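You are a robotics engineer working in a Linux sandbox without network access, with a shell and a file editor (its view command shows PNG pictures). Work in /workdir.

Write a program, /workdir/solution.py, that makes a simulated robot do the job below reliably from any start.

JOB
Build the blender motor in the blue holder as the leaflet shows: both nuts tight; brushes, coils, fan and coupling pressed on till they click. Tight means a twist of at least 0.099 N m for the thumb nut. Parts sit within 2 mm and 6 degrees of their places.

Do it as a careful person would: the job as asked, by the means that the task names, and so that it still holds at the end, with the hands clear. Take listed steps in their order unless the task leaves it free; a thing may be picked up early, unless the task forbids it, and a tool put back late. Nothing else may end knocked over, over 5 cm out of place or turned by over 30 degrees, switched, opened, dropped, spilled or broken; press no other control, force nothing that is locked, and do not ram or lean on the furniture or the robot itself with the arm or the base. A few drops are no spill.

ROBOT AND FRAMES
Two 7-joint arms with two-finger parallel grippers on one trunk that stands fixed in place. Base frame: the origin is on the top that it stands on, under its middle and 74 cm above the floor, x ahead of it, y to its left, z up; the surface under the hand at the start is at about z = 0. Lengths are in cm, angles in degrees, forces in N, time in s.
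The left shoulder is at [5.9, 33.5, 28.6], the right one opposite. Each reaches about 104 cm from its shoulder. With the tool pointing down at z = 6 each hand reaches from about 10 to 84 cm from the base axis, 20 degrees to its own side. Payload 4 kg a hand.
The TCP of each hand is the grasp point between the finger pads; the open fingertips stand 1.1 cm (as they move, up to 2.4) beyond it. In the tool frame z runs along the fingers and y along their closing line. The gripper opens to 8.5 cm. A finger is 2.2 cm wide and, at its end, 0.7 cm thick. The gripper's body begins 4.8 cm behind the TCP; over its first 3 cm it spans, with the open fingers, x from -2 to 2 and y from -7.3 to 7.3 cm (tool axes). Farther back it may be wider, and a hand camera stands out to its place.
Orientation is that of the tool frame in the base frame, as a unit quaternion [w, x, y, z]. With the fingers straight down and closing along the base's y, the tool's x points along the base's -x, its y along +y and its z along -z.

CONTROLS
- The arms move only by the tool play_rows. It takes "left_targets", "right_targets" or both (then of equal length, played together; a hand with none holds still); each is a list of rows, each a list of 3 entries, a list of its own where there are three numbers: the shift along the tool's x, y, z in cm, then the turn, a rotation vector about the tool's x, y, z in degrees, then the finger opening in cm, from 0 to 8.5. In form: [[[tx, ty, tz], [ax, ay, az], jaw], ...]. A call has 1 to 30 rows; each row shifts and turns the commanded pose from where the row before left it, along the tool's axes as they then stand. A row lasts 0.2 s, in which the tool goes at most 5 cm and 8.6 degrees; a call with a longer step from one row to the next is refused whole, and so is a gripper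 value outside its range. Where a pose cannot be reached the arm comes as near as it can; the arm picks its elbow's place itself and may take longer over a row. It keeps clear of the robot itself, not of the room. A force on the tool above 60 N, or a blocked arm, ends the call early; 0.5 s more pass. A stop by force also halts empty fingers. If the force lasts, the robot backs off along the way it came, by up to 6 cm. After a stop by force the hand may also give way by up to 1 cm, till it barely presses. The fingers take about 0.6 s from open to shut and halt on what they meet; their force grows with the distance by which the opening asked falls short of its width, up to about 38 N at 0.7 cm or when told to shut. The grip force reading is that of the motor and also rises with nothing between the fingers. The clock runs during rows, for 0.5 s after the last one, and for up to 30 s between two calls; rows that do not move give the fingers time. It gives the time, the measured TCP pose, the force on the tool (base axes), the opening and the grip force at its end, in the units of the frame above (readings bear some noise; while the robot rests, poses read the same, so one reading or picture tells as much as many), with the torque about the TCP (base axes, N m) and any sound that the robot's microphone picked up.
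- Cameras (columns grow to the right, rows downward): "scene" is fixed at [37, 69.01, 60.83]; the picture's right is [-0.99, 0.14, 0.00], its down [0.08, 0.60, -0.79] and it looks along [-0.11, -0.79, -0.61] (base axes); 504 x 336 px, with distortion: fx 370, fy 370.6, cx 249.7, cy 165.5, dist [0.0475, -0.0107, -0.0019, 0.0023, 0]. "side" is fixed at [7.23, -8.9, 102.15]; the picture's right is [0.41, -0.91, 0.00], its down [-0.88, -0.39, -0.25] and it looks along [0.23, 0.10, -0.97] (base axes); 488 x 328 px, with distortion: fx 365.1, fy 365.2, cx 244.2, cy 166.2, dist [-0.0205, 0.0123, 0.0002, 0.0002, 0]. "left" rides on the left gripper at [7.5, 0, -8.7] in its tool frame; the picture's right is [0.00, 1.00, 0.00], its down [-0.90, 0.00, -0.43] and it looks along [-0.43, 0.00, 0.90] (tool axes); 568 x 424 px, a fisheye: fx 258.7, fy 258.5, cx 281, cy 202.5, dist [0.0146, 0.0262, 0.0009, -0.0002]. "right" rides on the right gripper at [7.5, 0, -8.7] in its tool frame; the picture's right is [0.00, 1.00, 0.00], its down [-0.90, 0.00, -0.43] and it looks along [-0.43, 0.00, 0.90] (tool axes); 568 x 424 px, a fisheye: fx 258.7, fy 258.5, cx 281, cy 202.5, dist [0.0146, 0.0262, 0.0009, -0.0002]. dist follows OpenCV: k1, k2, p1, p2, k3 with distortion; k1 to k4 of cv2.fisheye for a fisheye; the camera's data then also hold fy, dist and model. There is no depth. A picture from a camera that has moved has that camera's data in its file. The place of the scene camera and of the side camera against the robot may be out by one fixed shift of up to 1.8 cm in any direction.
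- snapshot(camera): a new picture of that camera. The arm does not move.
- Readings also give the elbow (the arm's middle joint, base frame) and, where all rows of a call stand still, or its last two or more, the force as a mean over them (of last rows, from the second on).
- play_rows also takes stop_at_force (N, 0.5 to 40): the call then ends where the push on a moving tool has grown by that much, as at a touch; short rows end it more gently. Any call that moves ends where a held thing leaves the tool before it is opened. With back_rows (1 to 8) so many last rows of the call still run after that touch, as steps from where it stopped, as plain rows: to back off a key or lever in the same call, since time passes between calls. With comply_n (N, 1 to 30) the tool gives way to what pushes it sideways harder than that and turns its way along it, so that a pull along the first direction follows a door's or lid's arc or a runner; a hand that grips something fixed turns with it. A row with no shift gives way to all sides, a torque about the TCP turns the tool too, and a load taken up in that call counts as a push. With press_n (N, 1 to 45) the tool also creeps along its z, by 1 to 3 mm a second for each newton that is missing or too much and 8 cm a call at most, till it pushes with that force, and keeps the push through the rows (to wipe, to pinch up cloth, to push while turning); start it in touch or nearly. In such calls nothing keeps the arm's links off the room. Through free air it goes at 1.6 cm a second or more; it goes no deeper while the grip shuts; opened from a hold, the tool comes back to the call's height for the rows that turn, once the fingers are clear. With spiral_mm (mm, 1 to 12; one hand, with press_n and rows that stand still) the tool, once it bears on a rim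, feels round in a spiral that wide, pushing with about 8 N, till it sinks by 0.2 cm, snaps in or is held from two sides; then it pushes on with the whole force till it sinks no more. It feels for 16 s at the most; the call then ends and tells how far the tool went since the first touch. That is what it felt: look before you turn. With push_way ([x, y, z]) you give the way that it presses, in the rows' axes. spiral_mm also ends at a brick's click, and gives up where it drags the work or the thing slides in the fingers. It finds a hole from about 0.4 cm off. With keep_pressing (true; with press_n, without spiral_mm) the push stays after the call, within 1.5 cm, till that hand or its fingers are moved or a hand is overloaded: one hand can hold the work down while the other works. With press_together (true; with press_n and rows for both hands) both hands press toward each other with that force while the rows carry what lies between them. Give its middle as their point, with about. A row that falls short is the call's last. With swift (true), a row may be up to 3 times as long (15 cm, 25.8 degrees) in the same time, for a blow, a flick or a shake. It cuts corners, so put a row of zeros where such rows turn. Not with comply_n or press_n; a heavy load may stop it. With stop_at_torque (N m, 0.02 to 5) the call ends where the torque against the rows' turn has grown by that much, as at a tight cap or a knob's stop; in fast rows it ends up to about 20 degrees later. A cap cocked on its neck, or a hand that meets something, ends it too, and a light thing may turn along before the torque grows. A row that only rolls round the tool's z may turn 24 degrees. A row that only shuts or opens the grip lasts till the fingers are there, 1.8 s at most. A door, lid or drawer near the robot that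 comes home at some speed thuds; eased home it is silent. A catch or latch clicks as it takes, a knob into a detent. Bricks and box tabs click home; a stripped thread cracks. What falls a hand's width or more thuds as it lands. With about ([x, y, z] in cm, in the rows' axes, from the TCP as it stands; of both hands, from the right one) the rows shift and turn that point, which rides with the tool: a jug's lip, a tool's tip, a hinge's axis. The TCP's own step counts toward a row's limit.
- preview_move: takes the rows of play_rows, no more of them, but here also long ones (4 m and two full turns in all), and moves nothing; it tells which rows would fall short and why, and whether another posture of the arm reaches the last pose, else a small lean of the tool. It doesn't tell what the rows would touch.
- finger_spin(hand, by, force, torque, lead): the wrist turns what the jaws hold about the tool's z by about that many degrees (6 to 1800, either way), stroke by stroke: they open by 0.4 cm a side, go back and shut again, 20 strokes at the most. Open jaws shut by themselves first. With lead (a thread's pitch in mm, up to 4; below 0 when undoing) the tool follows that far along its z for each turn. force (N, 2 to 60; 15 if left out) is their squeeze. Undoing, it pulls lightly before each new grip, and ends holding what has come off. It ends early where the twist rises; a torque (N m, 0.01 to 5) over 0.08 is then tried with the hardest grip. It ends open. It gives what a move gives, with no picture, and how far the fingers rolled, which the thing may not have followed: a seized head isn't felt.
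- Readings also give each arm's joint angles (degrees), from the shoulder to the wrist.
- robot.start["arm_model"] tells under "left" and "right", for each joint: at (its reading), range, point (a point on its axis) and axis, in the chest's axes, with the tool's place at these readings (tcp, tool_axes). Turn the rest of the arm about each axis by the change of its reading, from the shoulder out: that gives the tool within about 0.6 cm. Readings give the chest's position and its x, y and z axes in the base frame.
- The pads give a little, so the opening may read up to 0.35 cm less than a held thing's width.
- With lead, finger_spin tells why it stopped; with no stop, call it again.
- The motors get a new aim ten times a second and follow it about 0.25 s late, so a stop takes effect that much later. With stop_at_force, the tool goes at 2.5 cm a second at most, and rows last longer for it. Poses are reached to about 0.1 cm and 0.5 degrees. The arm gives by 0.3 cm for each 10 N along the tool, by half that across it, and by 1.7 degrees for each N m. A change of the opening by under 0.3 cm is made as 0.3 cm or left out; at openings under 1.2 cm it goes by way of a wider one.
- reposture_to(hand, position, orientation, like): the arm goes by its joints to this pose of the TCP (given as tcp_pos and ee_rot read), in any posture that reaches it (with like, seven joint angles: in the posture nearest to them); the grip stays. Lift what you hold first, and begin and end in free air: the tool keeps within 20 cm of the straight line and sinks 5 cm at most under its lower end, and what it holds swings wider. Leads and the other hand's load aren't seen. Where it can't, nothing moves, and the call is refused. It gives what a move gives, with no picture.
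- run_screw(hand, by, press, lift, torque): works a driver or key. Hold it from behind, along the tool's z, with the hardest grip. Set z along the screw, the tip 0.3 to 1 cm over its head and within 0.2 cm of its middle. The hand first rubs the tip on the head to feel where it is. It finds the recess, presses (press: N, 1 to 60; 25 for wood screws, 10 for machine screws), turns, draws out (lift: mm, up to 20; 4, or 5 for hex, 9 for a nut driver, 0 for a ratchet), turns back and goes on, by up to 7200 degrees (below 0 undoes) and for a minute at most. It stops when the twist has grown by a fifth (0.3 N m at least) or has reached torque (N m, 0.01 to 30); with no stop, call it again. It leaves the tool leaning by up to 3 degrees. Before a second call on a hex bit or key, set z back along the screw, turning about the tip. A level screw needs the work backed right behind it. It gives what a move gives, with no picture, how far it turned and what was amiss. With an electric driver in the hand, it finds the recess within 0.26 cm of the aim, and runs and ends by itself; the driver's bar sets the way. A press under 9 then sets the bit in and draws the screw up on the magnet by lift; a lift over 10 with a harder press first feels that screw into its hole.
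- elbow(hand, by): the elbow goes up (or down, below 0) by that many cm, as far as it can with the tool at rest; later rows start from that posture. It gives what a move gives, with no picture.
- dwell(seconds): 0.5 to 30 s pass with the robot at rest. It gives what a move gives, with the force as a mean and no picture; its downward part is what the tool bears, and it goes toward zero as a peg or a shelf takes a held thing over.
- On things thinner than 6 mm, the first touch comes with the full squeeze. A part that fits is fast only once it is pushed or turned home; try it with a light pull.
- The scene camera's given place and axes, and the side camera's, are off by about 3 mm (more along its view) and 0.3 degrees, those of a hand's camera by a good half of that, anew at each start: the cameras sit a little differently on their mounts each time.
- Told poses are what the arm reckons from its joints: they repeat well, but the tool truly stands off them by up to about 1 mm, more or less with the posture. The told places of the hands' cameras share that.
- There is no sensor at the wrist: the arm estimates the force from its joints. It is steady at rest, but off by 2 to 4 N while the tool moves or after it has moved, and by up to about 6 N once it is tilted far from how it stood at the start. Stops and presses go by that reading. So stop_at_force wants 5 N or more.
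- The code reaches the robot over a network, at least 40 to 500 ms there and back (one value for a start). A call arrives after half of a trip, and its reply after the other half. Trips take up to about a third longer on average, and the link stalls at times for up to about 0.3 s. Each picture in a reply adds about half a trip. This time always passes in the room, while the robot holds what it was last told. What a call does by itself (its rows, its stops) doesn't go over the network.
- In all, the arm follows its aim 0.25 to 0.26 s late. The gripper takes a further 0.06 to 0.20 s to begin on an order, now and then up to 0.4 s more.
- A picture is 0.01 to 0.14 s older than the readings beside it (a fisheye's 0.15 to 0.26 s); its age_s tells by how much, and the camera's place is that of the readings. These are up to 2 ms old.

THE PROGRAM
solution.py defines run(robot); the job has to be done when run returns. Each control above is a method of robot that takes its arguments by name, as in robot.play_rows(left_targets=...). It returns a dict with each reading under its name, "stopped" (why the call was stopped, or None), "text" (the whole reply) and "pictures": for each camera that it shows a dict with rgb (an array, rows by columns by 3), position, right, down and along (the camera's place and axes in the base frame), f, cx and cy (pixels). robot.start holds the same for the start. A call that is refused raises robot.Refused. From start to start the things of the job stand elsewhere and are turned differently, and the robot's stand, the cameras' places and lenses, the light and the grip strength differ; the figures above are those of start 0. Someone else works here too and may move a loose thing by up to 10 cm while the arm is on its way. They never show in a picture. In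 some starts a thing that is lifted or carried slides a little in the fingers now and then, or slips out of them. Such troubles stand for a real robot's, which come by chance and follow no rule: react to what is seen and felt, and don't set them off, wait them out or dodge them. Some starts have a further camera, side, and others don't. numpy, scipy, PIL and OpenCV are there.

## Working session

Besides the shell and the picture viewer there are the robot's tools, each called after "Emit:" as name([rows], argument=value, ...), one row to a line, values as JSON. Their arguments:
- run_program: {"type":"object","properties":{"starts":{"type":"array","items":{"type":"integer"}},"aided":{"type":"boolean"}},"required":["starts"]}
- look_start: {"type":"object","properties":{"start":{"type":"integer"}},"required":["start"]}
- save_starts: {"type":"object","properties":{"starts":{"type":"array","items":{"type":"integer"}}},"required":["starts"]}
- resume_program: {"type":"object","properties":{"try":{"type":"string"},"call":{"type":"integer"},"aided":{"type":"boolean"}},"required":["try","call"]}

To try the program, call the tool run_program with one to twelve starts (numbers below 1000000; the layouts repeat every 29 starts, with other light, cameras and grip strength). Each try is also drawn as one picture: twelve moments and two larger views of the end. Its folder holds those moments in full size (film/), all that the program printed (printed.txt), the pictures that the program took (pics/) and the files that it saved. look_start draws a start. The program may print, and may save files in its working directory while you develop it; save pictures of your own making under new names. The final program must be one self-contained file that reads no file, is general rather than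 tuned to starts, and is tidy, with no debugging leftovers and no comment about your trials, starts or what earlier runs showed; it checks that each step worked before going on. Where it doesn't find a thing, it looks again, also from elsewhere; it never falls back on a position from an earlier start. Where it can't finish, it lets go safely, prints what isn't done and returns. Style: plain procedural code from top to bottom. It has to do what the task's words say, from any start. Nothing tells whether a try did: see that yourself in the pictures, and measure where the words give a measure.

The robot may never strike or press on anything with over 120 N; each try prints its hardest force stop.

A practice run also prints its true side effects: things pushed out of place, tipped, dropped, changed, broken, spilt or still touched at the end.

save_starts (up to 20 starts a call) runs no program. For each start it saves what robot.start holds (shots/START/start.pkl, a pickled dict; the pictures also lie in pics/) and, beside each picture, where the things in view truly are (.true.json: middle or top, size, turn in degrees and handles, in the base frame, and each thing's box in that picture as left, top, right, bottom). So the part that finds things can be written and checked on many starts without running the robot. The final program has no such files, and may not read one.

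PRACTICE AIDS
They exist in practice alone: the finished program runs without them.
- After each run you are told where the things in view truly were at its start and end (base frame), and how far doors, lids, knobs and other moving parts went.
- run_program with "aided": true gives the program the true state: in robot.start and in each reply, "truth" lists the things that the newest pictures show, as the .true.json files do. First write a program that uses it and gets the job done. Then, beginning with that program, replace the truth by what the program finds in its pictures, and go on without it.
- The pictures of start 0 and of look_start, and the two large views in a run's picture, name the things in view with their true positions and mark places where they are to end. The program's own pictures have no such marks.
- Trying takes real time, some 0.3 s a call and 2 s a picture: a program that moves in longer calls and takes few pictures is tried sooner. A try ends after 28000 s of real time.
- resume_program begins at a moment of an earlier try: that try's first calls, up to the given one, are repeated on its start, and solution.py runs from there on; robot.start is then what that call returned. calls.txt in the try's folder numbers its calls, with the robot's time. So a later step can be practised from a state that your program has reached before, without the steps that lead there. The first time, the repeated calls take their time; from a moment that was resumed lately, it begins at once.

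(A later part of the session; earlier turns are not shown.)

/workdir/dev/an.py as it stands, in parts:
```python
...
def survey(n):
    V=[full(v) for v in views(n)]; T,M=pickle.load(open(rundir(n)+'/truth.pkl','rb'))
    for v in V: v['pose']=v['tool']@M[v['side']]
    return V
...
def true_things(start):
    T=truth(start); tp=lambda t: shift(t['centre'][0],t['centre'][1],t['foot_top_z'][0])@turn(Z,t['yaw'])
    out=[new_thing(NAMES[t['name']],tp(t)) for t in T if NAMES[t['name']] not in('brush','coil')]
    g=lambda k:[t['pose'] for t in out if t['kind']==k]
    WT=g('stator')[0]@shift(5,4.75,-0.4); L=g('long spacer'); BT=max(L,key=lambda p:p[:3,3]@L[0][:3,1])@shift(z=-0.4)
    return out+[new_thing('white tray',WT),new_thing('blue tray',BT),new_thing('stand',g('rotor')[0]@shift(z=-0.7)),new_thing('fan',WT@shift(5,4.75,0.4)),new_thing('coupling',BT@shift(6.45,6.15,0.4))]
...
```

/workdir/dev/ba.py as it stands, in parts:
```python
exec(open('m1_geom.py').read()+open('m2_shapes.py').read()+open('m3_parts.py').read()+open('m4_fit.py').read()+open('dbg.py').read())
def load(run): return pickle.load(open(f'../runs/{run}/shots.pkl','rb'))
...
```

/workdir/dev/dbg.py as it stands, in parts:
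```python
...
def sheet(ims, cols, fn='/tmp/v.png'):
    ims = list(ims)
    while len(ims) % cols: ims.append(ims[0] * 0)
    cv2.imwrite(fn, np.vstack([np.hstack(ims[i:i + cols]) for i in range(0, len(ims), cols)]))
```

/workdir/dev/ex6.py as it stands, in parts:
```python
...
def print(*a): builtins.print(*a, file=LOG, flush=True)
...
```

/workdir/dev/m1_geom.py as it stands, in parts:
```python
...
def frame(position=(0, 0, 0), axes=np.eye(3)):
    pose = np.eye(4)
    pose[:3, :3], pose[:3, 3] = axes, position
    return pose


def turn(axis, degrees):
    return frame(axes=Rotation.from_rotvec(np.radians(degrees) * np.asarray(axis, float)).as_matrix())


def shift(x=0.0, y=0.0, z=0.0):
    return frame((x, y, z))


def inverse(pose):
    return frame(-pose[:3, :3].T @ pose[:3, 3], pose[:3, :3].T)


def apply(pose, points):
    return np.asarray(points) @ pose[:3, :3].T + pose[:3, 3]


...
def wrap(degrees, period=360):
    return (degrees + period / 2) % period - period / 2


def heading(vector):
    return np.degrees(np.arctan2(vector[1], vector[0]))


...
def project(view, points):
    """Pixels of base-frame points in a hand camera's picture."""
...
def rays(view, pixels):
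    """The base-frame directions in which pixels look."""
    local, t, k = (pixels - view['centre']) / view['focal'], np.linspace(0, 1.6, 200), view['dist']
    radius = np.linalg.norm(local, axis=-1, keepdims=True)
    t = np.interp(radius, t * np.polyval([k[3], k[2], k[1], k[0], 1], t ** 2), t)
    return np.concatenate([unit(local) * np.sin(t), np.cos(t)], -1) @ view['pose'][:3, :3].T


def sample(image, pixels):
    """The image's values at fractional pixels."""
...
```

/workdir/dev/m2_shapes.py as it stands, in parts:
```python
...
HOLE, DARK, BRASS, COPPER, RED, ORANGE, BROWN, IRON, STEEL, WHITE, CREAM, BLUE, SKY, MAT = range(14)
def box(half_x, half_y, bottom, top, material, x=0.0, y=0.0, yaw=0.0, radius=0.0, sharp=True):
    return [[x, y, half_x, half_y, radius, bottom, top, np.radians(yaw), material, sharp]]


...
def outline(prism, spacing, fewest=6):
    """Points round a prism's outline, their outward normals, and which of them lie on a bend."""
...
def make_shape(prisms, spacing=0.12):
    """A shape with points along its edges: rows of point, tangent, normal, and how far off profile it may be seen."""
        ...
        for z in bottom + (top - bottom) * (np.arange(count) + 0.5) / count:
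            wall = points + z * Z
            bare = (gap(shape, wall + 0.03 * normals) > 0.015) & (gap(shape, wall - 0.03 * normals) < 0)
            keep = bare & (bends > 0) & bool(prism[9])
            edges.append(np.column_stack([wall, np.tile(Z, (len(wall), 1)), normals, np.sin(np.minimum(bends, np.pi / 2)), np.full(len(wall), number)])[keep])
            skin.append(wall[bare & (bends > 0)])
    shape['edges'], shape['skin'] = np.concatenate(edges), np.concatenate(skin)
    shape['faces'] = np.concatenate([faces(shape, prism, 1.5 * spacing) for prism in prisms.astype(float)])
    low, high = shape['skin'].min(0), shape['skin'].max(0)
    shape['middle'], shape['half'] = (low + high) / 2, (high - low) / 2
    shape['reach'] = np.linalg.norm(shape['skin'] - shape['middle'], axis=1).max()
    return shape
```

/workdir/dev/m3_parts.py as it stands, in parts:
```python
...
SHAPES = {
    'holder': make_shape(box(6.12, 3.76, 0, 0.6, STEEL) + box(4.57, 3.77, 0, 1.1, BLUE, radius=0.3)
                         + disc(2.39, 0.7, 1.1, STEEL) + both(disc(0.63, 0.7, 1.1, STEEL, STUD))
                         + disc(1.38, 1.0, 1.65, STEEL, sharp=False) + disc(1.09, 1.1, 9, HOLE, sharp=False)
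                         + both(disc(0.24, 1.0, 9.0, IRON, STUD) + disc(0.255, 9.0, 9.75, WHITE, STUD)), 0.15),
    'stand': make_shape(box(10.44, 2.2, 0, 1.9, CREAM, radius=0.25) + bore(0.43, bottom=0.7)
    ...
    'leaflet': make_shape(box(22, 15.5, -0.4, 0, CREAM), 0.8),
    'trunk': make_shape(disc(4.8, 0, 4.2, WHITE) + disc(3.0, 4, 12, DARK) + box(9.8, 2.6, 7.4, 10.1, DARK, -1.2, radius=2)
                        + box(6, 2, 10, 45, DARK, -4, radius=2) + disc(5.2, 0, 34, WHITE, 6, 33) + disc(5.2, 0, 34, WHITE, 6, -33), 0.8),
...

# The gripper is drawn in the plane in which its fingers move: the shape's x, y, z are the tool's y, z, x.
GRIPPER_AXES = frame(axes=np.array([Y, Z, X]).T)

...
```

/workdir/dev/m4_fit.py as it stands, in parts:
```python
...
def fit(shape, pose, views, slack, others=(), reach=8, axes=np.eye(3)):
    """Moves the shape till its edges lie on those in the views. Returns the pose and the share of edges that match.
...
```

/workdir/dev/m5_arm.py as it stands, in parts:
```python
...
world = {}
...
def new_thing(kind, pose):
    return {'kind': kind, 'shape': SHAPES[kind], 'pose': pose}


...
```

```bash
cd /workdir/dev; python3 - <<'E'
s=open('m3_parts.py').read()
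s=s.replace("    'trunk':","    'backdrop': make_shape(box(80, 12, 0, 26, WHITE, y=25), 1.5),\n    'trunk':")
s=s.replace("\n# The gripper is drawn","""
# What stands in each fixture, and where.
CONTENTS = {
    'blue tray': [(kind, 6.45 * column, 6.15 * row, 0.4)
                  for row, kinds in zip((-1, 0, 1), [('bearing', 'long spacer', 'short spacer')] * 2 + [('nut', 'nut', 'coupling')])
                  for column, kind in zip((-1, 0, 1), kinds)],
    'white tray': [('stator', -5, -4.75, 0.4), ('plate', 5, -4.75, 1.1), ('bridge', -5, 4.75, 0.4), ('fan', 5, 4.75, 0.4)],
    'stand': [('rotor', 0, 0, 0.7)],
    'holder': [],
    'leaflet': [],
}
LEANING = turn(X, 60) @ shift(y=15.5)       # the leaflet, from the middle of its lower edge

# The gripper is drawn""")
open('m3_parts.py','w').write(s)
E
cat > m6_find.py <<'E'
# ---------------------------------------------------------------- finding things by their colours

# For each material the mean and the spread of: log brightness, red over green, blue over green.
COLOURS = np.array([
    [0, 0, 0, 9, 9, 9], [-1.6, 0, 0.03, 0.42, 0.1, 0.08], [-0.8, 0.18, -0.38, 0.45, 0.17, 0.13], [-0.95, 0.5, -0.3, 0.4, 0.2, 0.13],
    [-0.65, 0.5, 0.02, 0.4, 0.25, 0.05], [-0.8, 0.62, -0.18, 0.33, 0.22, 0.12], [-0.95, 0.38, -0.13, 0.25, 0.12, 0.05],
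    [-1.0, 0.02, -0.04, 0.35, 0.08, 0.07], [-0.45, -0.01, 0.01, 0.35, 0.06, 0.04], [-0.15, 0, 0, 0.24, 0.035, 0.035],
    [-0.2, 0.02, -0.06, 0.27, 0.035, 0.035], [-0.65, -0.19, 0.25, 0.2, 0.05, 0.06], [-0.5, -0.47, 0.25, 0.24, 0.08, 0.06],
    [-0.72, -0.28, -0.17, 0.27, 0.07, 0.05]], np.float32)
MAT_COLOUR = np.float32([0.39, 0.55, 0.455])
BENCH = np.array([[-14, -62], [112, 62]])      # the part of the bench that is searched


def mat_colour(view):
    """The colour of the green mat in a view, which tells its exposure and its colour cast."""
    pixels = np.stack(np.meshgrid(np.arange(20, 548, 6), np.arange(4, 270, 6)), -1).reshape(-1, 2)
    eye, ways, colours = view['pose'][:3, 3], rays(view, pixels), sample(view['image'], pixels)
    spots = eye + ways * eye[2] / np.maximum(-ways[:, 2:], 1e-3)
    green = (colours[:, 1] > 1.15 * colours[:, 0]) & (colours[:, 1] > 1.03 * colours[:, 2]) & (colours[:, 1] > 0.15)
    middle_of_bench = (np.abs(spots[:, :2] - [50, 0]) < [50, 30]).all(1)
    usable = green & middle_of_bench if (green & middle_of_bench).sum() > 40 else green
    return np.median(colours[usable], 0) if usable.any() else MAT_COLOUR


def likelihoods(view):
    """How well each pixel suits each material, as a log likelihood."""
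    if 'likelihoods' not in view:
        red, green, blue = np.moveaxis(view['image'] * (MAT_COLOUR / mat_colour(view)), 2, 0)
        grey = (red + green + blue) / 3
        traits = np.stack([np.log(grey + 0.03), (red - green) / (grey + 0.1), (blue - green) / (grey + 0.1)], -1)
        view['likelihoods'] = np.stack([-4.5 * np.log1p((((traits - row[:3]) / row[3:]) ** 2).sum(-1) / 6) - np.log(row[3:]).sum() for row in COLOURS])
    return view['likelihoods']


def cover(view, things, materials=range(14)):
    """The pixels that the things' prisms of these materials cover, with a small margin."""
    mask = np.zeros(view['image'].shape[:2], np.uint8)
    for thing in things:
        for prism, rim in zip(thing['shape']['solids'], thing['shape']['rims']):
            if prism[8] in materials:
                cv2.fillConvexPoly(mask, cv2.convexHull(np.rint(project(view, apply(thing['pose'], rim))).astype(np.int32)), 1)
    return cv2.dilate(mask, np.ones((3, 3), np.uint8)) > 0


def unblocked(view, things=()):
    """1 for the pixels that show neither the hand, nor these things, nor the picture's dark corners."""
    rows, columns = np.indices(view['image'].shape[:2])
    mask = (np.hypot(columns - view['centre'][0], rows - view['centre'][1]) < 1.05 * view['focal'][0]) & ~cover(view, view['hand'] + list(things))
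    mask[[0, 1, -2, -1]] = False
    return mask.astype(np.float32)


def bench_grid(cell, height):
    xs, ys = (np.arange(low, high, cell, dtype=np.float32) for low, high in BENCH.T)
    return np.stack(np.meshgrid(xs, ys, [height], indexing='ij'), -1)[:, :, 0]


def mean_over_views(views, maps, points):
    """The mean of the maps' values at points. A map holds a weight in its last channel; nearer views count more."""
    total = 0
    for view, values in zip(views, maps):
        seen = sample(values, project(view, points))
        weight = seen[..., -1:] * np.minimum(45 ** 2 / ((points - view['pose'][:3, 3]) ** 2).sum(-1, keepdims=True), 1.5)
        total = total + np.concatenate([seen[..., :-1] * weight, weight], -1)
    return total[..., :-1] / (total[..., -1:] + 0.3)


def pattern(kind, lean):
    """What a fixture with its contents shows from above: groups of points, each with a height, a material and a weight."""
    random, groups = np.random.default_rng(0), []
    pieces = [(kind, lean, 1.0)] + [(name, shift(*place), 0.4 / len(CONTENTS[kind]) ** 0.5) for name, *place in CONTENTS[kind]]
    for name, pose, weight in pieces:
        tops = SHAPES[name]['faces'][SHAPES[name]['faces'][:, 5] > 0.5]
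        tops = tops[random.permutation(len(tops))[:int(120 * weight)]]
        groups += [(point, material, weight / len(tops)) for point, material in zip(apply(pose, tops[:, :3]), tops[:, 6].astype(int))]
    half = SHAPES[kind]['half'] + 1.0
    border = apply(lean, outline(box(half[0], half[1], 0, 0, MAT)[0], half[0] / 8)[0])
    return groups + [(point, MAT, 1 / len(border)) for point in border]


def find_fixture(kind, views):
    """The place on the bench where a fixture matches the views best, and how well its edges fit there."""
    cell, margin, lean = 0.6, 50, LEANING if kind == 'leaflet' else np.eye(4)
    points, layers = pattern(kind, lean), {}
    keys = [(round(point[2]) if point[2] < 3 else 3 * round(point[2] / 3), material) for point, material, _ in points]
    for material in {material for _, material in keys}:
        maps = [np.dstack([np.exp(0.5 * (likelihoods(view)[material] - likelihoods(view).max(0))), view['unblocked']]) for view in views]
        for key in {key for key in keys if key[1] == material}:
            layers[key] = np.pad(mean_over_views(views, maps, bench_grid(cell, key[0]))[..., 0].astype(np.float32), margin)
    grid, best = bench_grid(cell, 0), (-1, None)
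    for yaw in range(0, 360, 4):
        score, steps = 0, np.rint(apply(turn(Z, yaw), [point for point, _, _ in points]) / cell).astype(int) + margin
        for (i, j, _), key, (_, _, weight) in zip(steps, keys, points):
            score += weight * layers[key][i:i + grid.shape[0], j:j + grid.shape[1]]
        if score.max() > best[0]:
            best = score.max(), frame(grid.reshape(-1, 3)[score.argmax()]) @ turn(Z, yaw)
    pose, quality = fit(SHAPES[kind], best[1] @ lean, views, [0.4, 0.4, 0.05, 0, 0, 2], world['things'])
    log('fixture', kind, best[0], best[1][:2, 3], heading(best[1][:3, 0]), '->', (pose @ inverse(lean))[:3, 3], heading(pose[:3, 0]), 'q', quality)  #dbg
    return pose, quality


E
python3 - <<'E'
s=open('/workdir/dev/m2_shapes.py').read()
s=s.replace("    low, high = shape['skin']","    shape['rims'] = [np.concatenate([outline(prism, 8 * spacing, 3)[0] + z * Z for z in prism[5:7]]) for prism in shape['solids'].astype(float)]\n    low, high = shape['skin']")
open('/workdir/dev/m2_shapes.py','w').write(s)
E
cat > c3.py <<'E'
exec(open('an.py').read()); import time
def log(*a): print(*[round(float(x),2) if isinstance(x,(float,np.floating)) else x for x in a])
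def mosaic(V,things,z=0.8,cell=0.2):
    g=bench_grid(cell,z); im=mean_over_views(V,[np.dstack([v['image'],unblocked(v,[t for t in things if t['kind']=='leaflet'])]) for v in V],g)
    im=(np.clip(im*1.15,0,1)[:,:,::-1]*255).astype(np.uint8).copy()
    for t in things:
        if t['kind']=='backdrop': continue
        for p in t['shape']['skin'][::5]:
            p=apply(t['pose'],p)
            if p[2]<2.2 or t['kind']=='leaflet':
                i,j=((p[:2]-BENCH[0])/cell).round().astype(int)
                if 0<=i<im.shape[0] and 0<=j<im.shape[1] and (t['kind'] in CONTENTS): im[i,j]=(255,0,255)
    return im[::-1,::-1]
if __name__=='__main__':
  ims=[]
  for n,s in (('021',29),('022_start32',32),('022_start34',34),('022_start41',41),('022_start56',56)):
    V=survey(n); T=true_things(s); world['things']=[new_thing('trunk',frame())]; t0=time.time()
    for v in V: v['unblocked']=unblocked(v)
    for k in ('leaflet','blue tray','white tray','stand','holder'):
        p,q=find_fixture(k,V); world['things'].append(new_thing(k,p))
        for t in T:
            if t['kind']==k: print('    err',(p-t['pose'])[:3,3],round(wrap(heading(p[:3,0])-heading(t['pose'][:3,0])),1))
    print('time',time.time()-t0); ims.append(mosaic(V,world['things']))
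  sheet(ims,3)
E
python3 c3.py
```

```text
fixture leaflet 0.17 [ 2.2 41.8] -20.0 -> [ 2.481 41.56  -0.004] -18.75 q 0.13
fixture blue tray 0.1 [ 54.4 -44.6] 72.0 -> [ 54.698 -44.596  -0.007] 71.17 q 0.08
    err [ 21.898 -16.196  -0.007] -176.8
fixture white tray 0.1 [ 54.4 -44.6] 72.0 -> [ 54.49  -44.343  -0.007] 70.99 q 0.08
    err [ 18.868 -67.912  -0.007] 159.0
fixture stand 0.16 [ 51.4 -53.6] 160.0 -> [ 51.689 -53.494  -0.003] 160.35 q 0.09
    err [ 17.189 -52.594  -0.003] -99.7
fixture holder 0.22 [ 43.6 -56. ] -40.0 -> [ 43.79  -56.06   -0.008] -39.96 q 0.08
time 4.1141064167022705
fixture leaflet 0.72 [ 35.2 -35.6] -48.0 -> [ 34.936 -35.515  -0.008] -48.07 q 0.21
fixture blue tray 0.26 [ 51.4 -43.4] 160.0 -> [ 51.384 -43.297   0.   ] 160.75 q 0.15
    err [-18.616 -35.897   0.   ] 162.8
fixture white tray 0.15 [ 56.8 -45.2] -20.0 -> [ 56.834 -45.177   0.001] -19.72 q 0.15
    err [ 34.331 -29.562   0.001] -31.7
fixture stand 0.28 [ 50.8 -54.8] 140.0 -> [ 50.842 -55.192   0.007] 140.25 q 0.15
    err [  4.842 -57.892   0.007] 143.3
fixture holder 0.28 [ 46.  -53.6] 132.0 -> [ 46.264 -53.671   0.008] 131.23 q 0.14
time 4.203584671020508
fixture leaflet 0.21 [ 7.6 49. ] 144.0 -> [ 7.352 49.147  0.001] 144.06 q 0.14
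fixture blue tray 0.26 [55. 46.] 16.0 -> [54.796 46.114  0.002] 16.62 q 0.09
    err [32.096 41.514  0.002] -157.4
fixture white tray 0.12 [55. 46.] -164.0 -> [54.798 46.079  0.003] -164.08 q 0.09
    err [-23.301  41.061   0.003] 0.9
fixture stand 0.25 [-4.4 58.6] 0.0 -> [-4.24  58.885  0.007] 0.63 q 0.13
    err [-54.64   68.685   0.007] 167.6
fixture holder 0.24 [46.  50.8] -140.0 -> [46.126 50.943  0.002] -139.77 q 0.08
time 4.276020050048828
fixture leaflet 0.13 [ 22. -41.] 28.0 -> [ 21.51  -40.948   0.006] 27.26 q 0.21
fixture blue tray 0.12 [ 52.  -44.6] 64.0 -> [ 52.097 -44.822   0.002] 64.7 q 0.19
    err [28.597 -5.922  0.002] 155.7
fixture white tray 0.12 [ 52.  -44.6] 64.0 -> [ 52.097 -44.822   0.002] 64.7 q 0.19
    err [ 26.776 -62.491   0.002] 152.7
fixture stand 0.21 [ 44.8 -56. ] 136.0 -> [ 44.563 -55.854   0.005] 135.22 q 0.21
    err [  8.663 -46.554   0.005] -126.8
fixture holder 0.23 [ 40.6 -54.2] 140.0 -> [ 40.028 -54.075  -0.028] 139.29 q 0.23
time 4.376230478286743
fixture leaflet 0.08 [29.2 -2. ] -156.0 -> [29.039 -2.196 -0.001] -155.95 q 0.2
fixture blue tray 0.08 [ 44.8 -57.2] 172.0 -> [ 44.816 -56.88   -0.001] 171.38 q 0.22
    err [ 21.116 -55.68   -0.001] -13.6
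fixture white tray 0.06 [ 40.6 -51.2] -136.0 -> [ 40.555 -50.703   0.001] -134.85 q 0.26
    err [-33.945 -49.453   0.001] 45.1
fixture stand 0.17 [ 44.8 -50.6] -28.0 -> [ 44.3   -50.653  -0.004] -26.62 q 0.26
    err [ -6.5   -40.853  -0.004] 157.4
fixture holder 0.06 [ 39.4 -49.4] 4.0 -> [ 39.396 -49.515   0.038] 4.32 q 0.25
time 4.4041242599487305
```

View /tmp/v.png

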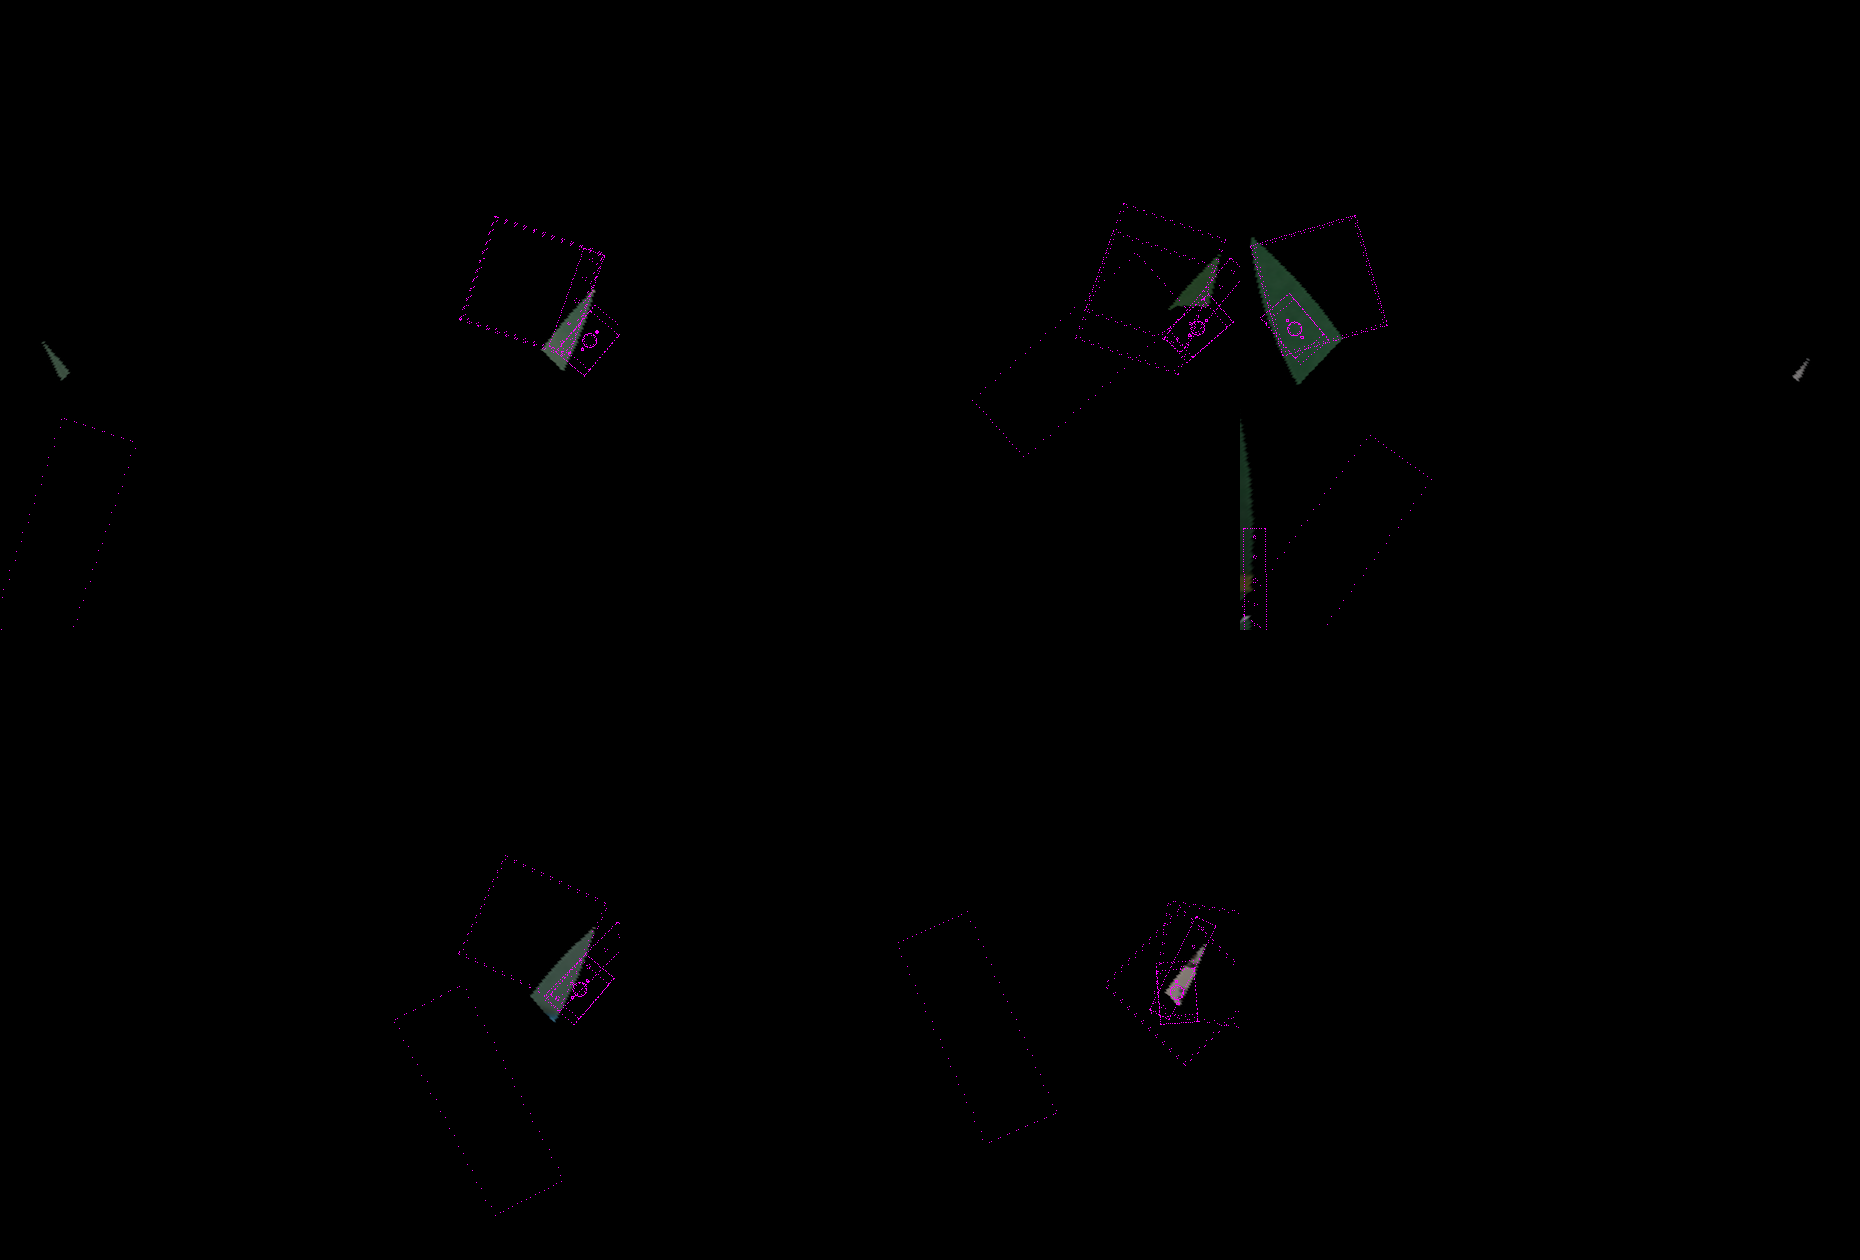

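```bash
cd /workdir/dev; wc -l *.py; cat m1_geom.py m2_shapes.py
```

```text
   313 all.py
    40 an.py
    10 b1.py
    18 b2.py
    18 b3.py
    33 b4.py
    16 b5.py
    29 b6.py
    19 b7.py
    63 ba.py
    28 c1.py
    14 c2.py
    24 c3.py
    40 d_log.py
    25 dbg.py
    94 e1.py
    27 e2.py
     4 e3.py
    14 e4.py
    26 ex1.py
    37 ex2.py
    40 ex3.py
    28 ex4.py
    56 ex5.py
    45 ex6.py
    42 kin0.py
    15 leaf.py
    93 lib0.py
    94 m1_geom.py
   118 m2_shapes.py
   102 m3_parts.py
   115 m4_fit.py
   251 m5_arm.py
   101 m6_find.py
    96 m7_grasp.py
    10 t1.py
    10 t2.py
    15 t3.py
    13 t4.py
     4 t5.py
    10 v.py
  2150 total
"""Builds the blender motor in the blue holder, in the order of the leaflet.

Lengths are in cm, angles in degrees, poses are 4 x 4 matrices in the base frame.
"""
from functools import lru_cache

import cv2
import numpy as np
from scipy.ndimage import maximum_filter1d
from scipy.spatial.transform import Rotation

# ---------------------------------------------------------------- poses and cameras

X, Y, Z = np.eye(3)


def frame(position=(0, 0, 0), axes=np.eye(3)):
    pose = np.eye(4)
    pose[:3, :3], pose[:3, 3] = axes, position
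    return pose


def turn(axis, degrees):
    return frame(axes=Rotation.from_rotvec(np.radians(degrees) * np.asarray(axis, float)).as_matrix())


def shift(x=0.0, y=0.0, z=0.0):
    return frame((x, y, z))


def inverse(pose):
    return frame(-pose[:3, :3].T @ pose[:3, 3], pose[:3, :3].T)


def apply(pose, points):
    return np.asarray(points) @ pose[:3, :3].T + pose[:3, 3]


def unit(vectors):
    return vectors / (np.linalg.norm(vectors, axis=-1, keepdims=True) + 1e-12)


def wrap(degrees, period=360):
    return (degrees + period / 2) % period - period / 2


def heading(vector):
    return np.degrees(np.arctan2(vector[1], vector[0]))


def angle(a, b):
    return np.degrees(np.arccos(np.clip(a @ b, -1, 1)))


def rotation_between(a, b):
    """The rotation vector, in degrees and in a's axes, that turns pose a into pose b."""
    return np.degrees(Rotation.from_matrix(a[:3, :3].T @ b[:3, :3]).as_rotvec())


def distance(a, b):
    return np.linalg.norm(a[:3, 3] - b[:3, 3])


def camera_pose(picture):
    axes = np.array([picture['right'], picture['down'], picture['along']], float).T
    return frame(picture['position'], Rotation.from_matrix(axes).as_matrix())


def project(view, points):
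    """Pixels of base-frame points in a hand camera's picture."""
    local = apply(inverse(view['pose']), points)
    off_axis = np.hypot(local[..., 0], local[..., 1]) + 1e-9
    t = np.minimum(np.arctan2(off_axis, local[..., 2]), 1.6)
    k = view['dist']
    scale = t * np.polyval([k[3], k[2], k[1], k[0], 1], t ** 2) / off_axis
    return local[..., :2] * scale[..., None] * view['focal'] + view['centre']


def rays(view, pixels):
    """The base-frame directions in which pixels look."""
    local, t, k = (pixels - view['centre']) / view['focal'], np.linspace(0, 1.6, 200), view['dist']
    radius = np.linalg.norm(local, axis=-1, keepdims=True)
    t = np.interp(radius, t * np.polyval([k[3], k[2], k[1], k[0], 1], t ** 2), t)
    return np.concatenate([unit(local) * np.sin(t), np.cos(t)], -1) @ view['pose'][:3, :3].T


def sample(image, pixels):
    """The image's values at fractional pixels."""
    flat = pixels.reshape(-1, 2).astype(np.float32)
    grid = np.concatenate([flat, np.zeros((-len(flat) % 256 + 256, 2), np.float32)]).reshape(-1, 256, 2)
    values = cv2.remap(image, grid, None, cv2.INTER_CUBIC, borderMode=cv2.BORDER_REPLICATE)
    return values.reshape((-1,) + image.shape[2:])[:len(flat)].reshape(pixels.shape[:-1] + image.shape[2:])


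# ---------------------------------------------------------------- shapes
# A shape is a set of upright prisms with rounded-rectangle outlines. Prisms of HOLE are cut out of the others.
# A prism that is not sharp only stands in for something rounder: its edges are not looked for in pictures.

HOLE, DARK, BRASS, COPPER, RED, ORANGE, BROWN, IRON, STEEL, WHITE, CREAM, BLUE, SKY, MAT = range(14)


def box(half_x, half_y, bottom, top, material, x=0.0, y=0.0, yaw=0.0, radius=0.0, sharp=True):
    return [[x, y, half_x, half_y, radius, bottom, top, np.radians(yaw), material, sharp]]


def disc(radius, bottom, top, material, x=0.0, y=0.0, sharp=True):
    return box(radius, radius, bottom, top, material, x, y, 0.0, radius, sharp)


def both(prisms):
    """The prisms and their twins half a turn round the z axis."""
    return prisms + [[-p[0], -p[1]] + p[2:] for p in prisms]


def prism_depths(prisms, points):
    """Signed distances of points from each prism."""
    x, y, half_x, half_y, radius, bottom, top, yaw = prisms[:, :8].T
    points = np.asarray(points, np.float32)
    dx, dy = points[..., 0, None] - x, points[..., 1, None] - y
    if yaw.any():
        dx, dy = dx * np.cos(yaw) + dy * np.sin(yaw), dy * np.cos(yaw) - dx * np.sin(yaw)
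    dx, dy = np.abs(dx) - (half_x - radius), np.abs(dy) - (half_y - radius)
    side = np.sqrt(np.maximum(dx, 0) ** 2 + np.maximum(dy, 0) ** 2) + np.minimum(np.maximum(dx, dy), 0) - radius
    dz = np.abs(points[..., 2, None] - (bottom + top) / 2) - (top - bottom) / 2
    return np.sqrt(np.maximum(side, 0) ** 2 + np.maximum(dz, 0) ** 2) + np.minimum(np.maximum(side, dz), 0)


def gap(shape, points):
    """Signed distance of points, in the shape's own frame, from its surface."""
    result = prism_depths(shape['solids'], points).min(-1)
    if len(shape['holes']):
        result = np.maximum(result, -prism_depths(shape['holes'], points).min(-1))
    return result


def material_at(shape, points, slack=0.0):
    """The material at points; where prisms overlap the last one counts."""
    within = prism_depths(shape['solids'], points) < slack
    last = within.shape[-1] - 1 - within[..., ::-1].argmax(-1)
    return np.where(gap(shape, points) < slack, shape['solids'][last, 8], HOLE).astype(int)


def outline(prism, spacing, fewest=6):
    """Points round a prism's outline, their outward normals, and which of them lie on a bend."""
    x, y, half_x, half_y, radius, _, _, yaw = prism[:8]
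    corners = np.array([[1, 1], [-1, 1], [-1, -1], [1, -1], [1, 1]]) * [half_x - radius, half_y - radius]
    points, angles, bends = [], [], []
    for k in range(4):
        count = max(fewest, int(radius * np.pi / 2 / spacing + 0.5)) if radius else 1
        arc = (k + (np.arange(count) + 0.5) / count) * np.pi / 2
        points.append(corners[k] + radius * np.stack([np.cos(arc), np.sin(arc)], 1))
        count_side = int(np.ceil(np.linalg.norm(corners[k + 1] - corners[k]) / spacing - 1e-3))
        side = np.full(count_side, (k + 1) * np.pi / 2)
        along = (np.arange(count_side)[:, None] + 0.5) / max(count_side, 1)
        points.append(corners[k] + along * (corners[k + 1] - corners[k]) + radius * np.stack([np.cos(side), np.sin(side)], 1))
        angles += [arc, side]
        bends += [np.full(count, np.pi / 4 / count if radius else np.pi), np.zeros(count_side)]
    points, angles = np.concatenate(points), np.concatenate(angles) + yaw
    points = apply(shift(x, y) @ turn(Z, np.degrees(yaw)), np.column_stack([points, np.zeros(len(points))]))
    return points, np.stack([np.cos(angles), np.sin(angles), 0 * angles], 1), np.concatenate(bends)


def faces(shape, prism, spacing):
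    """Points spread evenly over the bare faces of one of a shape's prisms: rows of point, normal and material."""
    x, y, half_x, half_y, _, bottom, top, yaw = prism[:8]
    across, along, up = (np.linspace(low, high, 2 * int((high - low) / spacing + 0.6) + 1)[1::2]
                         for low, high in ((-half_x, half_x), (-half_y, half_y), (bottom, top)))
    grid = apply(shift(x, y) @ turn(Z, np.degrees(yaw)), np.stack(np.meshgrid(across, along, [0]), -1).reshape(-1, 3))
    grid = grid[prism_depths(prism[None], grid + Z * (bottom + top) / 2)[:, 0] < 0]
    rim, outward, _ = outline(prism, spacing, 1)
    points = np.concatenate([grid + top * Z, grid + bottom * Z] + [rim + z * Z for z in up])
    normals = np.concatenate([0 * grid + Z, 0 * grid - Z] + [outward] * len(up)) * (-1 if prism[8] == HOLE else 1)
    material = material_at(shape, points - 0.02 * normals)
    keep = (gap(shape, points + 0.02 * normals) > 0) & (material != HOLE) & ((material == prism[8]) | (prism[8] == HOLE))
    return np.column_stack([points, normals, material])[keep]


def make_shape(prisms, spacing=0.12):
    """A shape with points along its edges: rows of point, tangent, normal, and how far off profile it may be seen."""
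    prisms = np.array(prisms, np.float32)
    shape = {'solids': prisms[prisms[:, 8] != HOLE], 'holes': prisms[prisms[:, 8] == HOLE]}
    edges, skin = [], []
    for number, prism in enumerate(prisms.astype(float)):
        points, normals, bends = outline(prism, spacing)
        bottom, top = prism[5:7]
        rounded = bends < 1
        for z in np.unique(prisms[:, 5:7][(prisms[:, 5:7] >= bottom) & (prisms[:, 5:7] <= top)]) if prism[8] == HOLE else (bottom, top):
            rim, out = points[rounded] + z * Z, normals[rounded]
            around = np.stack([material_at(shape, rim + 0.02 * (a * out + b * Z)) for a, b in ((1, 1), (1, -1), (-1, -1), (-1, 1))], 1)
            filled = (around > 0).sum(1)
            seam = (filled > 1) & (filled < 4) & (around.max(1) != np.where(around > 0, around, 99).min(1))
            keep = ((filled == 1) | seam) & bool(prism[9])
            edges.append(np.column_stack([rim, np.cross(Z, out), out, np.tile([1.0, number], (len(rim), 1))])[keep])
            skin.append(rim[filled == 1])
        if prism[8] == HOLE:
            continue
        count = max(1, int((top - bottom) / spacing))
        for z in bottom + (top - bottom) * (np.arange(count) + 0.5) / count:
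            wall = points + z * Z
            bare = (gap(shape, wall + 0.03 * normals) > 0.015) & (gap(shape, wall - 0.03 * normals) < 0)
            keep = bare & (bends > 0) & bool(prism[9])
            edges.append(np.column_stack([wall, np.tile(Z, (len(wall), 1)), normals, np.sin(np.minimum(bends, np.pi / 2)), np.full(len(wall), number)])[keep])
            skin.append(wall[bare & (bends > 0)])
    shape['edges'], shape['skin'] = np.concatenate(edges), np.concatenate(skin)
    shape['faces'] = np.concatenate([faces(shape, prism, 1.5 * spacing) for prism in prisms.astype(float)])
    shape['rims'] = [np.concatenate([outline(prism, 8 * spacing, 3)[0] + z * Z for z in prism[5:7]]) for prism in shape['solids'].astype(float)]
    low, high = shape['skin'].min(0), shape['skin'].max(0)
    shape['middle'], shape['half'] = (low + high) / 2, (high - low) / 2
    shape['reach'] = np.linalg.norm(shape['skin'] - shape['middle'], axis=1).max()
    return shape
```

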